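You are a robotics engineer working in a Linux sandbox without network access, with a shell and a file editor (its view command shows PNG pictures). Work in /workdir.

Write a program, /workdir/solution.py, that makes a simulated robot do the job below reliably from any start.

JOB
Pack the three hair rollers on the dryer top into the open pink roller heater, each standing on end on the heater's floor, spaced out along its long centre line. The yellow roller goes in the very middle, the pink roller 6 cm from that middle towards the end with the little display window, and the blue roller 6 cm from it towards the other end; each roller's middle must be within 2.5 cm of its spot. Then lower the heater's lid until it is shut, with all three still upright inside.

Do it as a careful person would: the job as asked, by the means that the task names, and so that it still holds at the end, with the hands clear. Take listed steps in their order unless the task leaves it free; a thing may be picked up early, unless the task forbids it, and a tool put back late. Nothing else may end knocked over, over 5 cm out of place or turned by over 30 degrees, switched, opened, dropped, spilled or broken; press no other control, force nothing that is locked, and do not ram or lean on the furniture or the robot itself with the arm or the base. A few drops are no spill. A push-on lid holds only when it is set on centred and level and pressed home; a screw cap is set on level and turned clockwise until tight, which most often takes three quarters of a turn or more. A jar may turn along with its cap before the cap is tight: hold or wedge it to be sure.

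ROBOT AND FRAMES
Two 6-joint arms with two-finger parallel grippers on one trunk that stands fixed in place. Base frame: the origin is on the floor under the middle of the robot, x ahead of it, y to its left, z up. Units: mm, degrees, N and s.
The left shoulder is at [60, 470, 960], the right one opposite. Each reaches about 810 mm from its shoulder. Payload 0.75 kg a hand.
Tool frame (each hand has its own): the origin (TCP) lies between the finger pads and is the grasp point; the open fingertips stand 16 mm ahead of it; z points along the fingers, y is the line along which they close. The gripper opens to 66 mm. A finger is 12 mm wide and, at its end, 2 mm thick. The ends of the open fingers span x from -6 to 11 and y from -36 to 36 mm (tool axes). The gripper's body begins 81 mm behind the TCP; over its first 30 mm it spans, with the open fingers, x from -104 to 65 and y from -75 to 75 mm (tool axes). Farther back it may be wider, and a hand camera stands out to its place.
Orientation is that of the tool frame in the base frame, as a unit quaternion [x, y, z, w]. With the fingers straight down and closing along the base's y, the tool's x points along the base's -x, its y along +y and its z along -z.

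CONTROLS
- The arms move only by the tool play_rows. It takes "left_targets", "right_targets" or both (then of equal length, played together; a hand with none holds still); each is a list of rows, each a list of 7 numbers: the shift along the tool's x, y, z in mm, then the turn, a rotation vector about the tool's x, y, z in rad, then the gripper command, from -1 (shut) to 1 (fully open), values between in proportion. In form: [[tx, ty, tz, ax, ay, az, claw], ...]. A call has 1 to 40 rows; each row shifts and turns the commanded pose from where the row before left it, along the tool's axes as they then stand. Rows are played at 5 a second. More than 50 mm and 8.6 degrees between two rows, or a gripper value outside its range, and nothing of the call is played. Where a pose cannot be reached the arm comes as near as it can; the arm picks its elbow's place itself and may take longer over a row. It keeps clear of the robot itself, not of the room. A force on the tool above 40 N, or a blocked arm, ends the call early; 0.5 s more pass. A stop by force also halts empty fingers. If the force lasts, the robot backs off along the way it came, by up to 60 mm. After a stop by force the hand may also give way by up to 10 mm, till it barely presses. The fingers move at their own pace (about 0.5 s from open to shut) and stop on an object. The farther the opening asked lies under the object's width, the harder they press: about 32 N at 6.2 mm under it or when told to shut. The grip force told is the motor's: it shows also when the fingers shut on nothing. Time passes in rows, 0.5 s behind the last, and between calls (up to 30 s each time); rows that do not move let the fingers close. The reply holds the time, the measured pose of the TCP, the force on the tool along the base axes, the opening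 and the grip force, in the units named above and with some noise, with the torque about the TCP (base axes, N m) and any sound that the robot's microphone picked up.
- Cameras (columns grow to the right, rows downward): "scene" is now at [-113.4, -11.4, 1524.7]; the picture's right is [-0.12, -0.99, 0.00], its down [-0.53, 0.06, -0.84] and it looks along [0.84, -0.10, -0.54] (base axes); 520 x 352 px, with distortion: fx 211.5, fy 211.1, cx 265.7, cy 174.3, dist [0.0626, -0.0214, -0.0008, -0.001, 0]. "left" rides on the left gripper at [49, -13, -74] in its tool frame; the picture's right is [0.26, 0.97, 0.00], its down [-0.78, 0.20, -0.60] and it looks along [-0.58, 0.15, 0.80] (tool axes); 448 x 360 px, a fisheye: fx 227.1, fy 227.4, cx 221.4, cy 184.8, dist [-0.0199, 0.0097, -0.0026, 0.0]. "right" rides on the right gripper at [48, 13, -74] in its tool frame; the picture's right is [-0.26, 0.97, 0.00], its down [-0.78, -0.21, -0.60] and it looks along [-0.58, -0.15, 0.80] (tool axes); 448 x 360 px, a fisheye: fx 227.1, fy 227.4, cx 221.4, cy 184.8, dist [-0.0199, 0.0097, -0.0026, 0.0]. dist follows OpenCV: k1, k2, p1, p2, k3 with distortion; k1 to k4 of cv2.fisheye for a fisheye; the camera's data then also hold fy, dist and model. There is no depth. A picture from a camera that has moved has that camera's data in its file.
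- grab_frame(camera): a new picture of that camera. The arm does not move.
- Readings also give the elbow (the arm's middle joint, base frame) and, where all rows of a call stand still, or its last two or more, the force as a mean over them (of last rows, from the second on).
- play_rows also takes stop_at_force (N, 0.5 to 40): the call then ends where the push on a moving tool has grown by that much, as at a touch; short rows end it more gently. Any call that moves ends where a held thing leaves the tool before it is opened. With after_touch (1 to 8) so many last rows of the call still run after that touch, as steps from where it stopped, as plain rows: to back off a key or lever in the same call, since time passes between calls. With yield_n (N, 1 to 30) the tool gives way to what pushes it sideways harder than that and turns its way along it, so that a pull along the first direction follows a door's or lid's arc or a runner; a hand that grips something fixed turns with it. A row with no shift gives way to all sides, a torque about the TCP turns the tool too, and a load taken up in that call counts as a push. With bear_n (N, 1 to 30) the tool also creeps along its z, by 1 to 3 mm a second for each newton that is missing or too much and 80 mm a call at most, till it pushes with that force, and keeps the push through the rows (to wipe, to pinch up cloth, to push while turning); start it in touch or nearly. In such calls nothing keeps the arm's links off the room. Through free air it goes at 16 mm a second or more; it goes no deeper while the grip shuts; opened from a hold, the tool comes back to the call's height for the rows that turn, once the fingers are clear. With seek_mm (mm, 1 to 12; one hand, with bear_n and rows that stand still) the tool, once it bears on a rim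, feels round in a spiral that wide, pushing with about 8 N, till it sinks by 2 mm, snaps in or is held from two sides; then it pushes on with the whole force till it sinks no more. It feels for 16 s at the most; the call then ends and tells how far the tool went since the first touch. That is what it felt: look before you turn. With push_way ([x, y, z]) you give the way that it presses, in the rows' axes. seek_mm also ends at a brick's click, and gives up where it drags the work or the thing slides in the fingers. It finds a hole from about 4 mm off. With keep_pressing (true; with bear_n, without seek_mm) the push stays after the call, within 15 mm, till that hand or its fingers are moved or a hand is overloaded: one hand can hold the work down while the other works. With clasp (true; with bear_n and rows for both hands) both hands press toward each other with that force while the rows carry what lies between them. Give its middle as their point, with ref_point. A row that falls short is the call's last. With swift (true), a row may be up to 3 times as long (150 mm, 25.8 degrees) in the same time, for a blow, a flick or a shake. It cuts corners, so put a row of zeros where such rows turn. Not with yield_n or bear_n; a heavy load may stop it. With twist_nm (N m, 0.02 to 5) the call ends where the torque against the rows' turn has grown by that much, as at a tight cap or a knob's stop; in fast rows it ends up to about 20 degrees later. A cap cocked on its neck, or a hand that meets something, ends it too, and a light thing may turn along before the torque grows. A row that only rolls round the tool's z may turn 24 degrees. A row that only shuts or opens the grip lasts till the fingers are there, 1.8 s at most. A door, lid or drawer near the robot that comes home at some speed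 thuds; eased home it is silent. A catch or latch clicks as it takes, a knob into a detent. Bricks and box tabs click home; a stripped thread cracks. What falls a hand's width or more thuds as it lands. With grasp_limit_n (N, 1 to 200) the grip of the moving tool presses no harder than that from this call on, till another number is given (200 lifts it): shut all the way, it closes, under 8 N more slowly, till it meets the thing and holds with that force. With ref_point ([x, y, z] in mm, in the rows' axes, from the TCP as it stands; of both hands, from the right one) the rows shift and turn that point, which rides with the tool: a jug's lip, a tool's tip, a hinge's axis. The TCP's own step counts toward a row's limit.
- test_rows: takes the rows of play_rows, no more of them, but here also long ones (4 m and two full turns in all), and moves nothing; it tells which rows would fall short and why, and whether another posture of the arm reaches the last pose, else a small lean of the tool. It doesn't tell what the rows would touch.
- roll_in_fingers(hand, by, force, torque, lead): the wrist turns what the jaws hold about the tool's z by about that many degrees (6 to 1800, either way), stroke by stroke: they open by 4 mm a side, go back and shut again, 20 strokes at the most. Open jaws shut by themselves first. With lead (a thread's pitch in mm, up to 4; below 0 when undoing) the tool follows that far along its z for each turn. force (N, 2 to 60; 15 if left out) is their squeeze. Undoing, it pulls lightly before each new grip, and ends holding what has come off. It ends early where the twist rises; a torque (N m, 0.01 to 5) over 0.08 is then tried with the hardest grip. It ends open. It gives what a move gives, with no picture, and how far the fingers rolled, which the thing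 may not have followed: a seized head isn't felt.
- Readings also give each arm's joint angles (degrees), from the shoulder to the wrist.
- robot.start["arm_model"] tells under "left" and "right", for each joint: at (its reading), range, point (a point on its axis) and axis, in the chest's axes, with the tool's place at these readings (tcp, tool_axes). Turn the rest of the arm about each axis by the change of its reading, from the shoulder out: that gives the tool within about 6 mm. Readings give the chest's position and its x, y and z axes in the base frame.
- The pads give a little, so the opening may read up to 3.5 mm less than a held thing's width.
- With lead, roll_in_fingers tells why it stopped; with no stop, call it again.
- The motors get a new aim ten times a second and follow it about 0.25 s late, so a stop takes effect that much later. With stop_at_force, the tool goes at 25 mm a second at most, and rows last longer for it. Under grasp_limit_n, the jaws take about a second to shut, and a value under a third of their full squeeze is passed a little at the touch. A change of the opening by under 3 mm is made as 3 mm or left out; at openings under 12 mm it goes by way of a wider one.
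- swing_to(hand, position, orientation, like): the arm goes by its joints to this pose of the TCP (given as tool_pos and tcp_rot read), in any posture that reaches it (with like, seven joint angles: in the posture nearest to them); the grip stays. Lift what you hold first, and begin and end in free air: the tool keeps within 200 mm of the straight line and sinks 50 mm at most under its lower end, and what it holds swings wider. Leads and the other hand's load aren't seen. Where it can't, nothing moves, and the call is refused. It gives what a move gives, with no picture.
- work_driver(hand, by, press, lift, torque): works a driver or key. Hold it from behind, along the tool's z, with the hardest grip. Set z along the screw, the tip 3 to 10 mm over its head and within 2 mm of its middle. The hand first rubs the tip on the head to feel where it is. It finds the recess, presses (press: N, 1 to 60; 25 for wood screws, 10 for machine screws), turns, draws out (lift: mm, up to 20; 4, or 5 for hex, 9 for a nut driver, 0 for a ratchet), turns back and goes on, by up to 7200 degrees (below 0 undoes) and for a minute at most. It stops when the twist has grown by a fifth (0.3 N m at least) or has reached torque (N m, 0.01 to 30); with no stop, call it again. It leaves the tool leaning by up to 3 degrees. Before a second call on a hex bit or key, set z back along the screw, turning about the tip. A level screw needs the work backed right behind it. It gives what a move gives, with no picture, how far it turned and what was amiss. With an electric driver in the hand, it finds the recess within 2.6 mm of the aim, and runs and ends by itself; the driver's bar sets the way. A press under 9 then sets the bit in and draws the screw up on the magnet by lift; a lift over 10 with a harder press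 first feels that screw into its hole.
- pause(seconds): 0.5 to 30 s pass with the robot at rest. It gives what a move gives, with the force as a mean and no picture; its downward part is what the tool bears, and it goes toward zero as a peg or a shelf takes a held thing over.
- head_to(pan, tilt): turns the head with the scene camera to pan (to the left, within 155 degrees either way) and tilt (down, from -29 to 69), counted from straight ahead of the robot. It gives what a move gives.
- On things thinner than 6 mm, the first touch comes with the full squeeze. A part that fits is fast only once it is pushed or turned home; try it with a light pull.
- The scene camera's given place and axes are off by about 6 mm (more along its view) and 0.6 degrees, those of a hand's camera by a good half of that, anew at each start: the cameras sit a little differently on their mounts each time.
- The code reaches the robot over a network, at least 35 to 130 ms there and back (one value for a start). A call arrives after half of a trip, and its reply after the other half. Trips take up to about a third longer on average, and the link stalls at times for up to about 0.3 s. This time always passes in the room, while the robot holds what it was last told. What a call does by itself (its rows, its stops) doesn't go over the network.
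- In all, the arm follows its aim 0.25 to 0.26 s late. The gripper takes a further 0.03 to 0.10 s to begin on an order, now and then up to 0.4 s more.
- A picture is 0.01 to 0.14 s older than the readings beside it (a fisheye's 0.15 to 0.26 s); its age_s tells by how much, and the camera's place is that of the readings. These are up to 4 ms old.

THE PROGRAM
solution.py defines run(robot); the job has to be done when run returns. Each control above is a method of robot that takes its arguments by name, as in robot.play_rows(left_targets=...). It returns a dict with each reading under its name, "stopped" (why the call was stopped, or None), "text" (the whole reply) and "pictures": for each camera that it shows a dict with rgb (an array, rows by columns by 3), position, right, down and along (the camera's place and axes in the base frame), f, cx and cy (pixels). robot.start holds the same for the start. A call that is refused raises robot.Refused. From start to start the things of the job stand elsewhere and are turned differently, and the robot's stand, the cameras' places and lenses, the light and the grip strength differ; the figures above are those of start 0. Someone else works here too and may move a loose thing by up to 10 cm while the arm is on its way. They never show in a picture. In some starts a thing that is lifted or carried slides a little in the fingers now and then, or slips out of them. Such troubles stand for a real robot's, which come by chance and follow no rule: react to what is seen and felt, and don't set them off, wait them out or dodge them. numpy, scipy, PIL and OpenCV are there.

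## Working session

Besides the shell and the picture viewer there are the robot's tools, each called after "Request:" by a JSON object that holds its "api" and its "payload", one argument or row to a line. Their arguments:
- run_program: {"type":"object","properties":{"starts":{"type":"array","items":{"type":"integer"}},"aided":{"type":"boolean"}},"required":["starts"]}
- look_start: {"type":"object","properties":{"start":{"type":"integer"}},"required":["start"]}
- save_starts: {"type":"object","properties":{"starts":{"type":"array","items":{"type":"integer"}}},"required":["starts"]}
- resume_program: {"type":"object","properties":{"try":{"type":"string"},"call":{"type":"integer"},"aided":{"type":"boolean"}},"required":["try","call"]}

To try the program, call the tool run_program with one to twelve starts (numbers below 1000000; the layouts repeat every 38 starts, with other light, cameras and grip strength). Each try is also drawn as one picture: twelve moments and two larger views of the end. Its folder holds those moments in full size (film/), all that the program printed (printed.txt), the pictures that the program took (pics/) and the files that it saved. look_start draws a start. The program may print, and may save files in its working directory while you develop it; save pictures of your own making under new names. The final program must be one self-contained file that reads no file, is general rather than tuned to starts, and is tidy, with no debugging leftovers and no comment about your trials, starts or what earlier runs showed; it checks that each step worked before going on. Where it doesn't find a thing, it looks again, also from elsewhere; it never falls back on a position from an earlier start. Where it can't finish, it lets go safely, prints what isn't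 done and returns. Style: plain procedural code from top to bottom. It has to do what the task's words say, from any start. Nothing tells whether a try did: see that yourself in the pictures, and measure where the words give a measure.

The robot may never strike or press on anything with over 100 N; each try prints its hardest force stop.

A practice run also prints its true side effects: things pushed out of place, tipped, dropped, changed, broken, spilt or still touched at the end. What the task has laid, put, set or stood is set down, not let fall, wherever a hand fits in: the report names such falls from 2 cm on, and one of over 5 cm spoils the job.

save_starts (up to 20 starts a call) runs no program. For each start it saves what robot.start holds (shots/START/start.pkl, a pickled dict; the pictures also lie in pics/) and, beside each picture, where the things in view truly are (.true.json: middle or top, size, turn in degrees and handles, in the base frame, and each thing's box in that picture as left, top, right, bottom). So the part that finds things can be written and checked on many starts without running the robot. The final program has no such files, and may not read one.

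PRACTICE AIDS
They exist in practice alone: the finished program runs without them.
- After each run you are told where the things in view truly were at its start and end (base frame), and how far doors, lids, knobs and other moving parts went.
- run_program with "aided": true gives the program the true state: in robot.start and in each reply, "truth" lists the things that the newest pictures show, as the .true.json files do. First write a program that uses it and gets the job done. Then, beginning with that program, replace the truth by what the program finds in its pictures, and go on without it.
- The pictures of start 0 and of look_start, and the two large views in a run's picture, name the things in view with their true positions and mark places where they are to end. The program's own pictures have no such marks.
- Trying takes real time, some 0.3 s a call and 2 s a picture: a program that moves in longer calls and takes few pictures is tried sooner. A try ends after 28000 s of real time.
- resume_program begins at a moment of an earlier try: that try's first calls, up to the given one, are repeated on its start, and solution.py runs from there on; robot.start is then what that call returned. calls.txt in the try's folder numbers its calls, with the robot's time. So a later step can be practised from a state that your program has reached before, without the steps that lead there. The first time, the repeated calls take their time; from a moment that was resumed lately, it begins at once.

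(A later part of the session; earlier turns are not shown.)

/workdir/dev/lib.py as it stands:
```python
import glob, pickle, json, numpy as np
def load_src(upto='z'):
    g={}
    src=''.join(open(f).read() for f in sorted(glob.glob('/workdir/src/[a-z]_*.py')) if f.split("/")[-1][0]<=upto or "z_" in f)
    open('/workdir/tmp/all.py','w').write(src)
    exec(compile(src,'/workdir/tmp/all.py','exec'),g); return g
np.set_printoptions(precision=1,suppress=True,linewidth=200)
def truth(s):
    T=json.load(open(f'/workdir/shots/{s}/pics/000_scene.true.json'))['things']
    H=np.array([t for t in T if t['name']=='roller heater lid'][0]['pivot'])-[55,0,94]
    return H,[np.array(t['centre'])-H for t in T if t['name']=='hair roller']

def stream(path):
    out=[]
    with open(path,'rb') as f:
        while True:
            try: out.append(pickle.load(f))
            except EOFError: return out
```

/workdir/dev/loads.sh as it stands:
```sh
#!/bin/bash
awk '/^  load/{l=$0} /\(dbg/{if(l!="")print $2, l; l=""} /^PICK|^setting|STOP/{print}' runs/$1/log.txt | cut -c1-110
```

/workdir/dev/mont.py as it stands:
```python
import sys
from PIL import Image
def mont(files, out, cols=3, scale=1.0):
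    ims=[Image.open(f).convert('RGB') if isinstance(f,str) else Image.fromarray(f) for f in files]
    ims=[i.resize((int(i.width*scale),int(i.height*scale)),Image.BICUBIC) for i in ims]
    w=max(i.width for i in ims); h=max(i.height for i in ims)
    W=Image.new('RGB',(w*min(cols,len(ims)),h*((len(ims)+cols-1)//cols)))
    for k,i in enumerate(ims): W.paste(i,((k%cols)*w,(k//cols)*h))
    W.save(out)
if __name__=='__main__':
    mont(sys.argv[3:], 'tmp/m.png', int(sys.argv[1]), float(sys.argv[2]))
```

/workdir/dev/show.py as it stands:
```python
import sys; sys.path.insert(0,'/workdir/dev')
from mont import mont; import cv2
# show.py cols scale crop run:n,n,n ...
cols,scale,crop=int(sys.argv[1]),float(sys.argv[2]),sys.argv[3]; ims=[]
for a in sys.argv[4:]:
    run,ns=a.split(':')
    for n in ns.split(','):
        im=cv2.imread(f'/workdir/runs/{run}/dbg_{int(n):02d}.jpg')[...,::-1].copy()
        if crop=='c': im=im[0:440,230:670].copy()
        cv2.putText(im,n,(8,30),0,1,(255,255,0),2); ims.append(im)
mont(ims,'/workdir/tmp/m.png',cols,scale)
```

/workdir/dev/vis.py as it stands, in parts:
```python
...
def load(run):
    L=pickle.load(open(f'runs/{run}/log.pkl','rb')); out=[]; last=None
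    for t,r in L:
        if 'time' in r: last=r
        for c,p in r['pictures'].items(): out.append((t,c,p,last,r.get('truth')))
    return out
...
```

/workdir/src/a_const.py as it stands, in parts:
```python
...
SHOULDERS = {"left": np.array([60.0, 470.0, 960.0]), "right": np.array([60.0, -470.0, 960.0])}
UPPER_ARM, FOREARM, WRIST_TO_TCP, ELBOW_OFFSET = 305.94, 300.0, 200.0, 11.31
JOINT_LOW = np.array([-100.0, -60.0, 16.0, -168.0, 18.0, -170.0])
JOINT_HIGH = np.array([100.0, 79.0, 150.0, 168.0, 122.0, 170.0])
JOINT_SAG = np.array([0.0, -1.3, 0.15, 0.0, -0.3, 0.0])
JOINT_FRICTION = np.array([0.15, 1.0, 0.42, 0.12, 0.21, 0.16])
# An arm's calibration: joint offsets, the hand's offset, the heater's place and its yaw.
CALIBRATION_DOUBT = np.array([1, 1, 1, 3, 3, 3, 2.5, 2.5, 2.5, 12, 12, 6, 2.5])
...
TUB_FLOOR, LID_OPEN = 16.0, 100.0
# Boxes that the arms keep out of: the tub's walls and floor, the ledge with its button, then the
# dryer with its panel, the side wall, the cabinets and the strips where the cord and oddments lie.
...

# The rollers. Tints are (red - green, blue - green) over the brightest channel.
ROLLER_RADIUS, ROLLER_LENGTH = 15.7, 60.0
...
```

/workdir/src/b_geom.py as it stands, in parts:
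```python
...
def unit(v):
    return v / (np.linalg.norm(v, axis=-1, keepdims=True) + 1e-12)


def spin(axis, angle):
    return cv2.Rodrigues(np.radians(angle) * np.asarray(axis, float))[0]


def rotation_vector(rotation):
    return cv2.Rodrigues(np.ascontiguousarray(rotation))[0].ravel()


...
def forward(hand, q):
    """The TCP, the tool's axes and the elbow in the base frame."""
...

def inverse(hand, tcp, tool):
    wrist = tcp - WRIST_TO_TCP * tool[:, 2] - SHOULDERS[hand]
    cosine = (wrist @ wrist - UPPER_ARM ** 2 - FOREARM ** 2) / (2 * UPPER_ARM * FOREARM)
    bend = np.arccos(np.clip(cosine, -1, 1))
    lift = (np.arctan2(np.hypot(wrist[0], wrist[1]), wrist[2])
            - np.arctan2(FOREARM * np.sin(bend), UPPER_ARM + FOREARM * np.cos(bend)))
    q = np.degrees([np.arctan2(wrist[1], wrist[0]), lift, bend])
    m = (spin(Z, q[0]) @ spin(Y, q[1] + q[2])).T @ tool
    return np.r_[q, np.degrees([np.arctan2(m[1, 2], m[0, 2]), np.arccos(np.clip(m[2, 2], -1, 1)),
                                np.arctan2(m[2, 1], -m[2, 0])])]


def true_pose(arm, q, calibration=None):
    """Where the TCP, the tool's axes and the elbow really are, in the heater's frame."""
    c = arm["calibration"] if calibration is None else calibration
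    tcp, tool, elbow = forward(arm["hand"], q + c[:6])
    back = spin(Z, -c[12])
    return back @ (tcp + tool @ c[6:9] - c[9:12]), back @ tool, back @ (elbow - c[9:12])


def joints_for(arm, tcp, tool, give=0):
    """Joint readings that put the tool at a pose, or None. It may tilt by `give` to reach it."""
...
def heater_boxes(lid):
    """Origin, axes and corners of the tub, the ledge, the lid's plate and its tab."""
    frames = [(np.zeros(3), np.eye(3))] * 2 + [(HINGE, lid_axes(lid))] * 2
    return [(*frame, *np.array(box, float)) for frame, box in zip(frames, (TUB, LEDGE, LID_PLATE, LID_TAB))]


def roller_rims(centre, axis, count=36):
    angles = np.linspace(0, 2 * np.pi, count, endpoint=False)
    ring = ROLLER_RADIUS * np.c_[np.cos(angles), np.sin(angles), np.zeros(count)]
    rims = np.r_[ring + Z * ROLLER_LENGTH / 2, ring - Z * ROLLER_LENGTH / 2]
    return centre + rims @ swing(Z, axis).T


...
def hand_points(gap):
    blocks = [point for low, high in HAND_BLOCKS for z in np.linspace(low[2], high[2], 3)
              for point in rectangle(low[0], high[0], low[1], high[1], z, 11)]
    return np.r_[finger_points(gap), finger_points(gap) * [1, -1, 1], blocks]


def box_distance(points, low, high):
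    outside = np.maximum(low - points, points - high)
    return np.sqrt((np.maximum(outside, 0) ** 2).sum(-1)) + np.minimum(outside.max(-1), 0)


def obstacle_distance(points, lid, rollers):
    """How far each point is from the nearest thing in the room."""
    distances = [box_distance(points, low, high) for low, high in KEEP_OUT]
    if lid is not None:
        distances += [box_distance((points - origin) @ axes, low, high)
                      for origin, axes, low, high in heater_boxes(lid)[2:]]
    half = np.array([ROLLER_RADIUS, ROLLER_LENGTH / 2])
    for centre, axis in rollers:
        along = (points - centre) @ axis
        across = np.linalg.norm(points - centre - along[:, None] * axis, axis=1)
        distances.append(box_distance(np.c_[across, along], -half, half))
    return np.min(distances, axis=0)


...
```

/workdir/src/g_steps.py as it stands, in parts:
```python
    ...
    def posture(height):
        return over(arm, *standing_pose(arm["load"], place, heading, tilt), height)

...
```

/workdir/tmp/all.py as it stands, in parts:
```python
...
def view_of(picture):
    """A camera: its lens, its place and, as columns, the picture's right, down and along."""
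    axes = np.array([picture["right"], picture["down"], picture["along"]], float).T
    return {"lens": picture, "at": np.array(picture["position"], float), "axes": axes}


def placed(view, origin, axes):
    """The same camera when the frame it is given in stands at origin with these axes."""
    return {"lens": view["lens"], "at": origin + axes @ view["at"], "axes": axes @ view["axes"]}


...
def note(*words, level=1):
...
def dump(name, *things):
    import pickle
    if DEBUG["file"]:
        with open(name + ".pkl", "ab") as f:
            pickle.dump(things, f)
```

View /workdir/runs/008_start14/film.png

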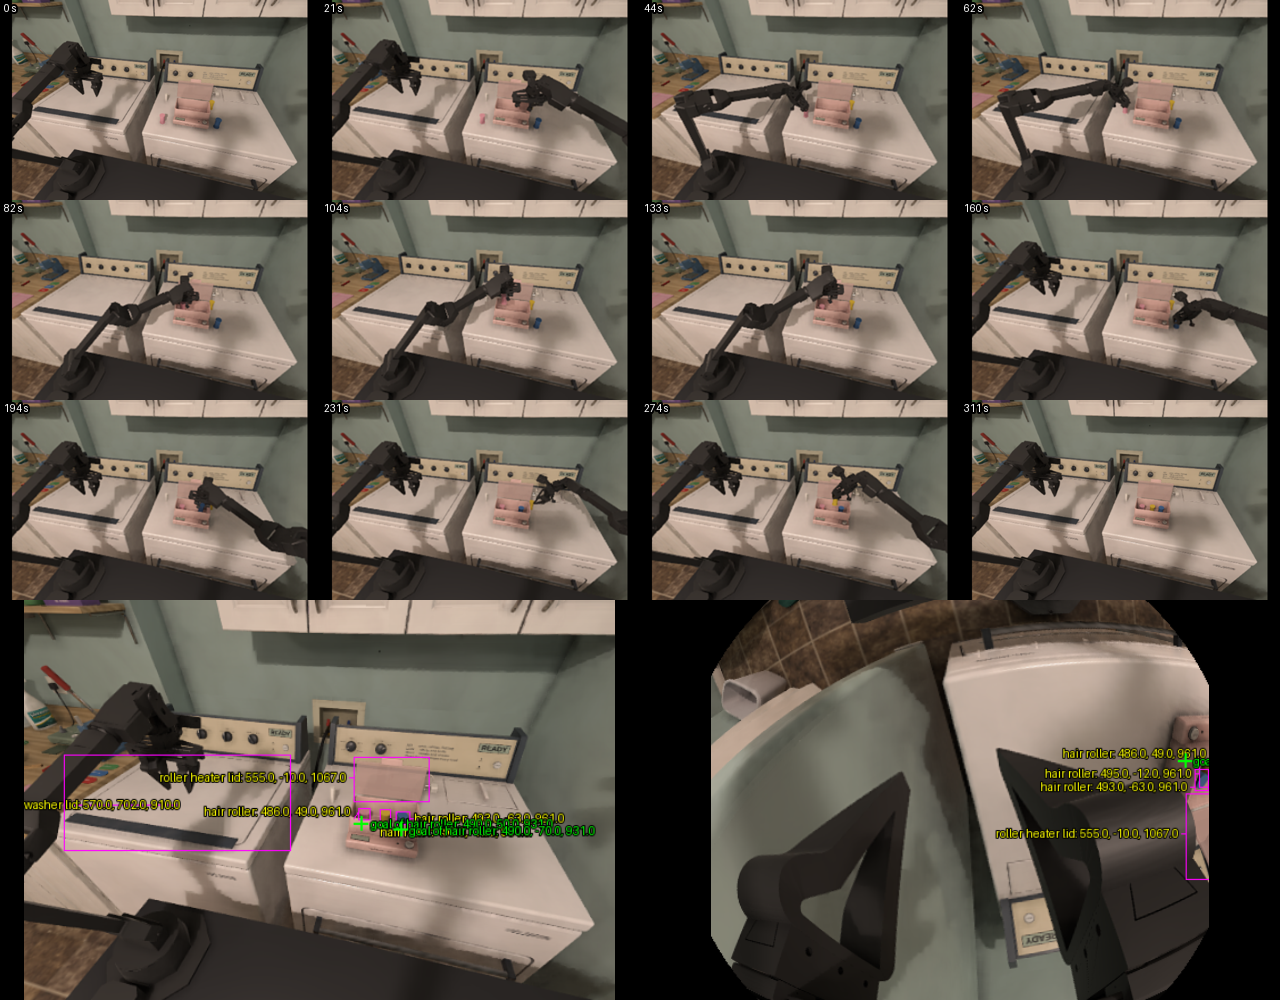

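```bash
cd /workdir && bash dev/loads.sh 008_start14 | head -70; cat runs/008_start14/printed.txt | tail -20
```

```text
PICK pink left 30 [ 0.4 -0.3 -0.9] [-92.4 160.5  30. ]
PICK pink left 30 [ 0.4 -0.3 -0.9] [-36.7 152.6  30. ]
8)   load [16.5 -0.5 22.7] [-0.5 -0.  -0.9] lean 27.6 miss 0.73 share 1.00
9)   load [16.3 -0.6 23. ] [-0.5 -0.  -0.9] lean 28.2 miss 0.49 share 1.00
setting (np.float64(1.9132031759043855), array([ 0., 56., 16.]), 10, 0)
10)   load [16.5 -0.2 22.8] [-0.5 -0.  -0.9] lean 29.9 miss 3.11 share 1.00
setting (np.float64(1.8846500365314194), array([ 0., 56., 16.]), 10, 0)
11)   load [16.5 -0.1 22.9] [-0.5 -0.  -0.9] lean 29.5 miss 1.44 share 1.00
12)   load [14.4 -0.9 25. ] [-0.5  0.1 -0.8] lean 32.2 miss 2.90 share 1.00
setting (np.float64(1.816487690366022), array([ 0., 52., 16.]), 10, 0)
13)   load [16.2 -0.2 23.4] [-0.5 -0.  -0.9] lean 29.5 miss 1.35 share 1.00
14)   load [13.5 -0.3 26.4] [-0.6  0.1 -0.8] lean 35.0 miss 2.55 share 1.00
setting (np.float64(2.2315528196231993), array([ 0., 56., 16.]), 10, 0)
15)   load [16.5 -0.2 23. ] [-0.5 -0.  -0.9] lean 29.5 miss 1.50 share 1.00
16)   load [15.3 -1.1 24.1] [-0.5  0.  -0.9] lean 28.7 miss 2.37 share 1.00
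17)   load [13.1 -1.5 26.2] [-0.5  0.1 -0.9] lean 27.6 miss 4.62 share 1.00
18)   load [11.8 -2.5 24.6] [-0.2  0.1 -1. ] lean 10.0 miss 3.16 share 1.00
PICK blue right 25 [ 0.3  0.3 -0.9] [ -59.  -146.9   30. ]
24)   load [12.8  0.3 23.6] [-0.4  0.  -0.9] lean 22.5 miss 0.30 share 1.00
25)   load [12.8  0.4 23.6] [-0.4  0.  -0.9] lean 23.0 miss 0.31 share 1.00
setting (np.float64(1.8732303672523778), array([  0., -56.,  16.]), -10, 0)
26)   load [14.8  1.2 19.5] [-0.3  0.  -0.9] lean 18.6 miss 1.24 share 1.00
setting (np.float64(-1.5689050267350968), array([  0., -52.,  16.]), -10, 6)
27)   load [15.4  1.7 17.6] [-0.3  0.1 -0.9] lean 17.6 miss 1.89 share 1.00
28)   load [12.9  0.6 22.2] [-0.3  0.  -0.9] lean 20.4 miss 1.77 share 1.00
29)   load [ 7.   1.1 23.1] [ 0.  0. -1.] lean -1.9 miss 2.88 share 1.00
30)   load [ 3.9  0.4 22.9] [ 0.2  0.1 -1. ] lean -9.9 miss 2.80 share 1.00
PICK yellow right 35 [ 0.2  0.5 -0.8] [  94.9 -122.6   30. ]
35)   load [17.4  0.2 23. ] [-0.6 -0.  -0.8] lean 34.0 miss 0.53 share 1.00
36)   load [18.9  1.5 19.9] [-0.5  0.  -0.9] lean 29.9 miss 1.19 share 1.00
setting (np.float64(4.112994965395833), array([ 5.,  0., 16.]), 50, 0)
37)   load [17.3  0.6 23.4] [-0.6 -0.  -0.8] lean 35.3 miss 0.72 share 1.00
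setting (np.float64(6.842582647537179), array([ 0.,  0., 16.]), 0, 0)
38)   load [18.3  1.1 21.2] [-0.5  0.  -0.8] lean 31.3 miss 1.01 share 1.00
setting (np.float64(4.072323933417877), array([ 5.,  0., 16.]), 50, -3)
39)   load [17.1  0.5 23.7] [-0.6 -0.  -0.8] lean 36.0 miss 0.66 share 1.00
40)   load [17.4  0.2 23.5] [-0.6 -0.  -0.8] lean 34.6 miss 0.61 share 1.00
41)   load [16.5  0.  24.4] [-0.6 -0.  -0.8] lean 36.3 miss 1.64 share 1.00
42)   load [10.7  0.8 24.4] [-0.  0. -1.] lean 0.7 miss 3.26 share 1.00
pink True (array([-5.6, 58.9, 46. ]), array([0., 0., 1.]))
blue True (array([  3., -53.,  46.]), array([0., 0., 1.]))
yellow True (array([ 4.7, -0.9, 46. ]), array([0., 0., 1.]))
```

```bash
cd /workdir && python3 -c "
import json
T=json.load(open('shots/14/pics/000_scene.true.json'))
for t in T['things']: print(t)
print([k for k in T])
"; tail -5 runs/008_start14/calls.txt; wc -l runs/008_start14/calls.txt; cat dev/p1.py | head -50
```

```text
{'name': 'hair roller', 'centre': [399.0, 152.0, 945.0], 'size': [32.0, 30.0, 60.0], 'yaw': -25.0, 'tilt': 0, 'foot_top_z': [915.0, 975.0], 'box': [259, 199, 270, 219]}
{'name': 'hair roller', 'centre': [585.0, -132.0, 945.0], 'size': [32.0, 30.0, 60.0], 'yaw': 173.0, 'tilt': 0, 'foot_top_z': [915.0, 975.0], 'box': [347, 176, 357, 193]}
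{'name': 'hair roller', 'centre': [431.0, -156.0, 945.0], 'size': [32.0, 30.0, 60.0], 'yaw': -107.0, 'tilt': 0, 'foot_top_z': [915.0, 975.0], 'box': [354, 206, 370, 227]}
{'name': 'roller heater lid', 'centre': [556.0, -10.0, 1067.0], 'handles': [[567.0, -10.0, 1127.0]], 'moves': 'turns', 'axis': [0.0, 1.0, 0.0], 'pivot': [545.0, -10.0, 1009.0], 'now': 100.0, 'shut_open': [0.0, 100.0], 'box': [290, 138, 356, 177]}
{'name': 'washer lid', 'centre': [570.0, 702.0, 910.0], 'handles': [[326.0, 702.0, 920.0]], 'moves': 'turns', 'axis': [0.0, 1.0, 0.0], 'pivot': [800.0, 1050.0, 916.0], 'now': -0.0, 'shut_open': [0.0, 100.0], 'box': [36, 136, 234, 220]}
['time_s', 'things']
149 299.1 s play_rows
150 299.1 s grab_frame
151 304.5 s play_rows
152 304.5 s grab_frame
153 311.1 s play_rows
153 runs/008_start14/calls.txt
_play = play
MODE = {"m": 0}
def play(job, arm, rows, **options):
    if MODE["m"] == 1 and len(rows) > 2:
        w = np.array([0, 0, 0, 0, 0, 0.04 * (arm["way"][5] or 1)])
        rows = list(rows[:-2]) + [-w, w, np.zeros(6), np.zeros(6)]
    if MODE["m"] == 2 and len(rows) > 2:
        rows = list(rows) + [np.zeros(6)] * 8
    return _play(job, arm, rows, **options)
def run(robot):
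    job = {"robot": robot, "arms": {}, "rollers": {}, "quality": {}, "lid": LID_OPEN}
    heater = look_over_scene(job, robot.start["pictures"]["scene"])
    job["arms"] = {hand: new_arm(robot.start, hand, heater) for hand in SHOULDERS}
    arm = job["arms"]["right"]
    q0 = np.array([6, 50, 22, -15, 78, 20.]); assert clearance(arm, q0, 66, 100., []) > 40
    rng = np.random.default_rng(1)
    move(job, arm, [q0])
    for mode in (0, 1, 2):
        MODE["m"] = mode
        note("MODE", mode)
        for i in range(30):
            s = rng.choice([0.3, 1.0])
            move(job, arm, [q0 + s * rng.normal(0, 1, 6) * [1, 1, 2, 2, 2, 2]], pace=8)
```

```bash
cd /workdir && cat runs/007*/log.txt runs/008*/log.txt | grep "^  look" | awk '{split($3,a,"/"); if(a[2]>0) printf "%.2f %d\n", a[1]/a[2], a[2]}' | sort -n | head -12 | tr '\n' ';'; echo; cat runs/007*/log.txt runs/008*/log.txt | grep -c "^  look"; python3 - <<'E'
import sys; sys.path.insert(0,'dev')
from lib import *
for s in range(38):
    H,R=truth(s); print(s,H[:2].astype(int),[tuple(r[:2].astype(int).tolist()) for r in R],end=' | ' if s%2==0 else '\n')
E
```

```text
0.06 32;0.08 25;0.19 32;0.20 30;0.21 39;0.38 32;0.39 33;0.40 35;0.42 43;0.43 35;0.46 37;0.51 41;
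299
0 [ 540 -110] [(-119, 214), (-126, -185)] | 1 [ 540 -110] [(-117, 195), (-110, -197)]
2 [ 540 -110] [(-19, 228), (94, -126), (13, -190)] | 3 [490  40] [(18, 169), (-97, -193)]
4 [ 540 -110] [(-107, 218), (41, -143), (-78, -185)] | 5 [ 540 -110] [(-7, 141), (-131, -167)]
6 [490  40] [(36, 133), (-59, -138)] | 7 [490  40] [(-118, 209), (164, -122), (82, -172)]
8 [490  40] [(-133, 126), (99, -144), (-35, -185)] | 9 [490  40] [(-60, 150), (166, -66), (41, -165)]
10 [490  40] [(16, 130), (149, -162)] | 11 [490  40] [(-18, 133), (82, -166), (-93, -146)]
12 [490  40] [(36, 180), (107, -115), (-118, -158)] | 13 [ 540 -110] [(-151, 145), (74, -168), (-11, -154)]
14 [490 -10] [(-91, 162), (95, -122), (-59, -146)] | 15 [ 540 -110] [(-155, 212), (119, -134), (-63, -147)]
16 [490  40] [(-137, 135), (47, -168), (-83, -165)] | 17 [ 540 -110] [(-1, 204), (117, -198), (-35, -137)]
18 [ 540 -110] [(-71, 170), (4, -208), (-77, -148)] | 19 [490  40] [(42, 136), (112, -100), (-91, -195)]
20 [ 490 -160] [(-127, 164), (15, -174)] | 21 [490 -10] [(-116, 139), (98, -96), (-80, -172)]
22 [490  40] [(7, 172), (190, -131), (67, -155)] | 23 [490  40] [(111, 104), (138, -140), (37, -178)]
24 [490  40] [(-144, 124), (138, -109), (-5, -143)] | 25 [490 -10] [(54, 221), (-130, -177)]
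26 [490  40] [(-34, 156), (159, -190), (49, -194)] | 27 [490  40] [(43, 198), (70, -177)]
28 [490  40] [(-11, 147), (183, -128), (-56, -203)] | 29 [490 -10] [(49, 224), (165, -158), (-86, -147)]
30 [490  40] [(-37, 153), (65, -146), (-128, -161)] | 31 [490  40] [(-18, 201), (77, -204), (-119, -162)]
32 [ 540 -110] [(-93, 160), (107, -52), (-91, -198)] | 33 [ 540 -110] [(-94, 208), (118, -81), (-47, -201)]
34 [ 540 -110] [(-20, 218), (161, -170), (83, -206)] | 35 [490 -10] [(-135, 165), (138, -161), (-128, -170)]
36 [490  40] [(-53, 226), (163, -106), (-80, -160)] | 37 [490 -10] [(-110, 140), (118, -149), (-51, -146)]
```

```bash
cd /workdir && cp -r src tmp/src_v1 && python3 - <<'E'
import re
def sub(path, old, new):
    s=open(path).read(); assert s.count(old)==1,(path,old[:60],s.count(old)); open(path,'w').write(s.replace(old,new))
a='src/a_const.py'
sub(a,'''JOINT_SAG = np.array([0.0, -1.3, 0.15, 0.0, -0.3, 0.0])
JOINT_FRICTION = np.array([0.15, 1.0, 0.42, 0.12, 0.21, 0.16])
''','''# How far a joint's command leads its reading: six sags, then six frictions. Their doubt and their
# drift go on with six numbers for the shift and turn of the commanded pose itself.
LEAD = np.array([0, -1.4, -0.3, 0, -0.06, 0, 0.12, 1.1, 0.31, 0.11, 0.15, 0.12])
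LEAD_DOUBT = np.array([0.05, 0.1, 0.15, 0.1, 0.1, 0.05, 0.03, 0.15, 0.08, 0.03, 0.04, 0.03, 1, 1, 1, 0.15, 0.15, 0.15])
LEAD_DRIFT = np.array([9, 36, 18, 18, 18, 18, 0, 39, 12, 0, 0, 0, 115, 115, 115, 12, 12, 12]) / 1000
''')
s=open(a).read()
i=s.index("# Boxes that the arms keep out of"); j=s.index("# The rollers. Tints")
s=s[:i]+'''# Boxes that the arms keep out of: the tub's four walls, its floor and the ledge with its button;
HEATER_PARTS = np.array([
    [(-55, -100, 0), (-50, 100, 89)], [(50, -100, 0), (55, 100, 89)],
    [(-55, -100, 0), (55, -95, 89)], [(-55, 95, 0), (55, 100, 89)],
    [(-55, -100, 0), (55, 100, TUB_FLOOR)], [(-96, -100, 0), (-50, 100, 44)]], float)
# the dryer, its panel, the side wall, the cabinets, the lip balm and the cord.
ROOM_PARTS = np.array([
    [(-260, -900, -500), (900, 900, 0)], [(330, -900, 0), (900, 900, 900)],
    [(-100, -900, 0), (900, -470, 900)], [(50, -900, 470), (900, 900, 900)],
    [(100, 170, 0), (120, 190, 68)], [(215, -200, 0), (300, -60, 30)]], float)

'''+s[j:]
open(a,'w').write(s)

b='src/b_geom.py'
s=open(b).read()
i=s.index("def obstacle_distance")
s=s[:i]+'''def obstacles(job, but=None):
    """The boxes (as origins, axes, low and high corners) and the rollers to keep clear of."""
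    boxes = [(np.zeros(3), np.eye(3), *box) for box in HEATER_PARTS] + heater_boxes(job["lid"])[2:]
    boxes += [(*job["room"], *box) for box in ROOM_PARTS]
    return ([np.array(column) for column in zip(*boxes)],
            [roller for colour, roller in job["rollers"].items() if colour != but])


def obstacle_distance(points, things):
    """How far each point is from the nearest of these things."""
    (origins, axes, lows, highs), rollers = things
    distances = list(box_distance((points - origins[:, None]) @ axes, lows[:, None], highs[:, None]))
    half = np.array([ROLLER_RADIUS, ROLLER_LENGTH / 2])
    for centre, axis in rollers:
        along = (points - centre) @ axis
        across = np.linalg.norm(points - centre - along[:, None] * axis, axis=1)
        distances.append(box_distance(np.c_[across, along], -half, half))
    return np.min(distances, axis=0)


def clearance(arm, q, gap, things, load=None):
    """The room left around the hand, its load and the forearm in a posture."""
    tcp, tool, elbow = true_pose(arm, q)
    points = hand_points(round(gap))
    if load is not None:
        points = np.r_[points, roller_rims(*load, 12)]
    wrist = tcp - WRIST_TO_TCP * tool[:, 2]
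    links = np.r_[np.linspace(tcp - 130 * tool[:, 2], wrist, 4), np.linspace(wrist, elbow, 12)]
    distances = obstacle_distance(np.r_[links, tcp + points @ tool.T], things)
    distances[:len(links)] -= LINK_RADIUS
    return distances.min()
'''
s=s.replace('''def box_distance(points, low, high):
    outside = np.maximum(low - points, points - high)
    return np.sqrt((np.maximum(outside, 0) ** 2).sum(-1)) + np.minimum(outside.max(-1), 0)
''','''def box_distance(points, low, high):
    outside = np.moveaxis(np.maximum(low - points, points - high), -1, 0).copy()
    return np.sqrt((np.maximum(outside, 0) ** 2).sum(0)) + np.minimum(outside.max(0), 0)
''')
s=s.replace('''def inverse(hand''','''def jacobian(hand, q):
    """How the tool shifts and turns with each joint."""
    tcp, tool, _ = forward(hand, q)
    poses = [forward(hand, q + step)[:2] for step in 0.01 * np.eye(6)]
    return np.array([np.r_[at - tcp, np.degrees(rotation_vector(axes @ tool.T))] for at, axes in poses]).T / 0.01


def inverse(hand''')
open(b,'w').write(s)
sub(a,"ELBOW_OFFSET = 305.94, 300.0, 200.0, 11.31","ELBOW_OFFSET, LINK_RADIUS = 305.94, 300.0, 200.0, 11.31, 42.0")
E
cat > src/e_move.py <<'E'


# ---------------------------------------------------------------- moving

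def joints_of(reply, hand):
    """An arm's joint readings, counted as forward() counts them."""
    waist, shoulder, _, elbow, roll, pitch, twist = reply[hand + "_joint angles"]
    side = -1 if hand == "left" else 1
    return np.array([side * waist, shoulder + ELBOW_OFFSET, elbow - ELBOW_OFFSET, side * roll, pitch, side * twist])


def new_arm(start, hand, heater):
    q = joints_of(start, hand)
    tcp, tool, _ = forward(hand, q)
    return {"hand": hand, "q": q, "home": q, "way": np.zeros(6), "lead": LEAD, "lead doubt": np.diag(LEAD_DOUBT ** 2),
            "sent": (tcp + [-0.7, 0, 2.5], spin(Y, -0.45) @ tool), "learnt at": tcp,
            "gap": start[hand + "_finger_gap"], "claw": 1.0, "holds": None, "load": None,
            "camera": placed(view_of(start["pictures"][hand]), -tool.T @ tcp, tool.T),
            "mount": np.zeros(3), "mount known": False, "white": np.array([1.1, 1.0, 0.93]),
            "calibration": np.r_[np.zeros(9), heater], "doubt": np.diag(CALIBRATION_DOUBT ** 2), "looked from": q}


def lead_terms(hand, q, way):
    """Turns sags and frictions into each joint's lead. The shoulder's grow as the arm stretches."""
    tcp, tool, _ = forward(hand, q)
    stretch = (np.hypot(*(tcp - 100 * tool[:, 2] - SHOULDERS[hand])[:2]) / 550 - 1) * np.eye(6)[1]
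    return np.c_[np.diag(1 + 1.3 * stretch), np.diag(way * (1 + 0.7 * stretch))]


def learn_lead(arm, command, moved, distance):
    """Kalman update of the leads and of the commanded pose, from the joints that have just moved."""
    hand, tcp = arm["hand"], forward(arm["hand"], command)[0]
    carry = np.eye(18)
    carry[12:15, 15:] = np.radians(np.cross(np.eye(3), arm["learnt at"] - tcp))
    doubt = carry @ arm["lead doubt"] @ carry.T + np.diag(LEAD_DRIFT ** 2 * np.repeat([distance / 20, 1], [12, 6]))
    terms, to_joints = lead_terms(hand, arm["q"], arm["way"]), np.linalg.inv(jacobian(hand, command))
    noise = (to_joints * np.repeat([0.54, 0.115], 3) ** 2 @ to_joints.T + np.diag([0.065, 0.13, 0.1, 0.065, 0.065, 0.065]) ** 2)
    slopes, surprise = np.c_[terms, -to_joints][moved], (command - arm["q"] - terms @ arm["lead"])[moved]
    gain = doubt @ slopes.T @ np.linalg.inv(slopes @ doubt @ slopes.T + noise[moved][:, moved])
    change = gain @ surprise
    arm["lead"], arm["lead doubt"], arm["learnt at"] = arm["lead"] + change[:12], doubt - gain @ slopes @ doubt, tcp
    arm["sent"] = arm["sent"][0] + change[12:15], spin(change[15:], 1) @ arm["sent"][1]


def play(job, arm, rows, **options):
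    """Plays rows with the claw as it is and takes in the readings. Returns why it stopped, or None."""
    hand = arm["hand"]
    rows = [[float(v) for v in (*row, arm["claw"])] for row in rows]
    for first in range(0, len(rows), 40):
        reply = job["robot"].play_rows(**{hand + "_targets": rows[first:first + 40]}, **options)
        arm["q"], arm["gap"] = joints_of(reply, hand), reply[hand + "_finger_gap"]
        job["last"] = reply  #DBG
        if reply["stopped"]:
            note("STOPPED", reply["stopped"], reply["text"])  #DBG
            arm["way"] = np.zeros(6)
            arm["sent"] = forward(hand, arm["q"] + lead_terms(hand, arm["q"], arm["way"]) @ arm["lead"])[:2]
            arm["lead doubt"] = arm["lead doubt"] + np.diag(np.repeat([0, 8, 1.5], [12, 3, 3]) ** 2)
            arm["learnt at"] = arm["sent"][0]
            return reply["stopped"]
    return None


def set_gap(job, arm, gap, **options):
    arm["claw"] = gap / 33.0 - 1
    play(job, arm, np.zeros((3, 6)), **options)
    note("  gap", gap, "->", arm["gap"], job["last"][arm["hand"] + "_grip_force"])  #DBG


def rows_to(arm, command):
    """Rows that take the commanded pose to that of a posture."""
    (tcp, tool), (next_tcp, next_tool, _) = arm["sent"], forward(arm["hand"], command)
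    arm["sent"], turn = (next_tcp, next_tool), rotation_vector(tool.T @ next_tool)
    parts = int(max(np.linalg.norm(next_tcp - tcp) / 45, np.degrees(np.linalg.norm(turn)) / 8)) + 1
    return [np.r_[(next_tcp - tcp) @ tool @ cv2.Rodrigues(turn * part / parts)[0], turn] / parts for part in range(parts)]


def move(job, arm, path, pace=25.0, touching=False):
    """Goes through a list of postures, `pace` mm a row. Returns whether it got through unstopped.

    A joint only follows once its command leads it by its friction, so that lead is added in
    whichever way the joint has to go.
    """
    hand, start, here = arm["hand"], arm["q"], arm["q"]
    rows, turned_at = [], start
    for goal in path:
        way = np.where(np.abs(goal - here) > 0.06, np.sign(goal - here), arm["way"])
        turned_at = np.where(way == arm["way"], turned_at, here)
        length = np.linalg.norm(forward(hand, goal)[0] - forward(hand, here)[0])
        steps = int(max(length, 5 * np.abs(goal - here).max()) / pace) + 1
        for q in np.linspace(here, goal, steps + 1)[int(np.all(way == arm["way"])):]:
            command = q + lead_terms(hand, q, way) @ arm["lead"]
            rows += rows_to(arm, command)
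        arm["way"], here = way, goal
    if play(job, arm, rows + [np.zeros(6)] * 2):
        return False
    note("  move", hand, len(rows), "t", job["last"]["time"], "at", true_pose(arm, arm["q"])[0], "err", true_pose(arm, arm["q"])[0] - true_pose(arm, here)[0], "dq", (arm["q"] - here).round(2).tolist(), "gap", arm["gap"], "F", job["last"][hand + "_contact_force"])  #DBG
    dump("moves", hand, arm["sent"], start, turned_at, arm["q"], here, command - here, arm["way"], touching, job["last"][hand + "_tool_pos"], job["last"][hand + "_tcp_rot"], job["last"][hand + "_contact_force"])  #DBG
    moved = arm["way"] * (arm["q"] - turned_at) > 0.12
    if moved.any() and not touching:
        learn_lead(arm, command, moved, np.abs(here - start).max())
    return True


def settle(job, arm, goal, tolerance=(1.8, 1.8, 3.0)):
    """Repeats small moves till the TCP has come to rest at the goal, within a tolerance for each axis."""
    wanted, wanted_tool, _ = true_pose(arm, goal)
    for _ in range(3):
        tcp, tool, _ = true_pose(arm, arm["q"])
        miss = np.r_[spin(Z, arm["calibration"][12]) @ (wanted - tcp), np.degrees(rotation_vector(wanted_tool @ tool.T))]
        if np.linalg.norm(miss[:3] / tolerance) < 1:
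            break
        slopes = jacobian(arm["hand"], arm["q"])
        step = np.linalg.solve(slopes.T @ slopes + 0.7 * np.eye(6), slopes.T @ miss)
        if not move(job, arm, [arm["q"] + step], pace=8):
            return False
    return True


def straight(arm, start, end, tool, give=0):
    """Postures along a straight line, without its start, or None if it is out of reach."""
    steps = int(np.linalg.norm(end - start) / 15) + 2
    path = [joints_for(arm, tcp, tool, give) for tcp in np.linspace(start, end, steps)[1:]]
    return None if any(q is None for q in path) else path


def is_clear(arm, route, things, enough):
    """Whether there is this much room all along a route."""
    return all(clearance(arm, q, arm["gap"], things, arm["load"]) >= enough for a, b in zip(route, route[1:])
               for q in np.linspace(a, b, int(np.abs((b - a) * [1, 1, 1, 0.4, 0.5, 0.3]).max() / 1.5) + 2)[1:])


def travel(job, arm, goal, margin=22):
    """Goes to a posture by the shortest of a family of raised and drawn-back routes that is clear."""
    start, things = arm["q"], obstacles(job)
    tightest = min(clearance(arm, q, arm["gap"], things, arm["load"]) for q in (start, goal))
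    routes = [[start, goal]]
    for rise, back, shares in product((0, 30, 60, 100, 160), (0, 40, 90, 160), ((0.5,), (0,), (1,), (0.2, 0.8), (0, 1))):
        route = [start]
        for share in shares:
            tcp, tool, _ = true_pose(arm, start + share * (goal - start))
            route.append(joints_for(arm, tcp + rise * Z - back * unit(tool[:, 2] * [1, 1, 0] + 0.2 * X), tool, 20))
        if all(q is not None for q in route):
            routes.append(route + [goal])
    routes.sort(key=lambda route: np.linalg.norm(np.diff([forward(arm["hand"], q)[0] for q in route], axis=0), axis=1).sum())
    for enough, route in product((min(margin, tightest - 2), min(margin / 3, tightest - 4)), routes):
        if is_clear(arm, route, things, enough):
            note("  travel", len(route) - 2, "vias, enough %.0f" % enough)  #DBG
            return move(job, arm, route[1:])
    note("  NO ROUTE", tightest)  #DBG
    return False
E
python3 - <<'E'
import numpy as np
v=np.array([1.,2,3]); w=np.array([.3,-.2,.5])
print(np.cross(np.eye(3),v)@w, np.cross(v,w), np.cross(w,v))
E
```

```text
[ 1.6  0.4 -0.8] [ 1.6  0.4 -0.8] [-1.6 -0.4  0.8]
```

```bash
cd /workdir && grep -nE "^  saw|dbg|^PICK|^setting|^plan" runs/008_start1/log.txt | cut -c1-130 | tail -42 | paste - - | cut -c1-200
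```

```text
168:  (dbg 23)	172:  saw ('blue', -108.5, -197.3, 30.0) ('yellow', 154.1, -75.2, 30.0)
173:  (dbg 24)	177:  saw ('blue', -107.7, -198.6, 30.0)
178:  (dbg 25)	182:  saw ('yellow', 156.5, -74.3, 30.0)
183:  (dbg 26)	189:  saw ('pink', 37.9, 19.8, 31.7, 0.46, 0.89, 0.0)
190:  (dbg 27)	191:plan pink fits r25:5 r30:4 r35:3 r40:2 grasps
192:plan blue fits r20:5 r25:5 r30:4 r35:3 r40:2 grasps r20:18 r25:18 r30:18 r35:18 r40:17 r45:17 r50:17 r55:17 r60:17 r65:17	193:PICK blue right 25 [ 0.4  0.1 -0.9] [-107.7 -198.6   30. ]
200:  saw ('blue', -109.2, -196.9, 30.0) ('yellow', 158.1, -75.8, 30.0)	201:  (dbg 28)
208:  saw ('blue', -109.4, -197.3, 30.0) ('yellow', 168.7, -71.5, 30.0)	209:  (dbg 29)
216:  saw ('yellow', 168.7, -71.5, 30.0)	217:  (dbg 30)
221:  saw	222:  (dbg 31)
223:setting (np.float64(3.749558408345931), array([  5., -56.,  16.]), -40, 3)	228:  saw
229:  (dbg 32)	230:setting (np.float64(5.478283814053698), array([  0., -52.,  16.]), -40, 3)
235:  saw	236:  (dbg 33)
245:  saw	246:  (dbg 34)
247:setting (np.float64(5.061310267967128), array([  0., -56.,  16.]), 50, 0)	252:  saw
253:  (dbg 35)	260:  saw
261:  (dbg 36)	272:  saw
273:  (dbg 37)	277:  saw
278:  (dbg 38)	282:  saw ('blue', -6.2, -60.1, 46.0)
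283:  (dbg 39)	286:  saw ('blue', -6.1, -59.2, 46.0) ('yellow', 168.7, -71.5, 30.0)
287:  (dbg 40)	288:plan yellow fits grasps r60:3 r65:2
```

```bash
cd /workdir && python3 dev/show.py 3 0.5 - 008_start1:25,26,27,34,36,40
```

```text
(no output)
```

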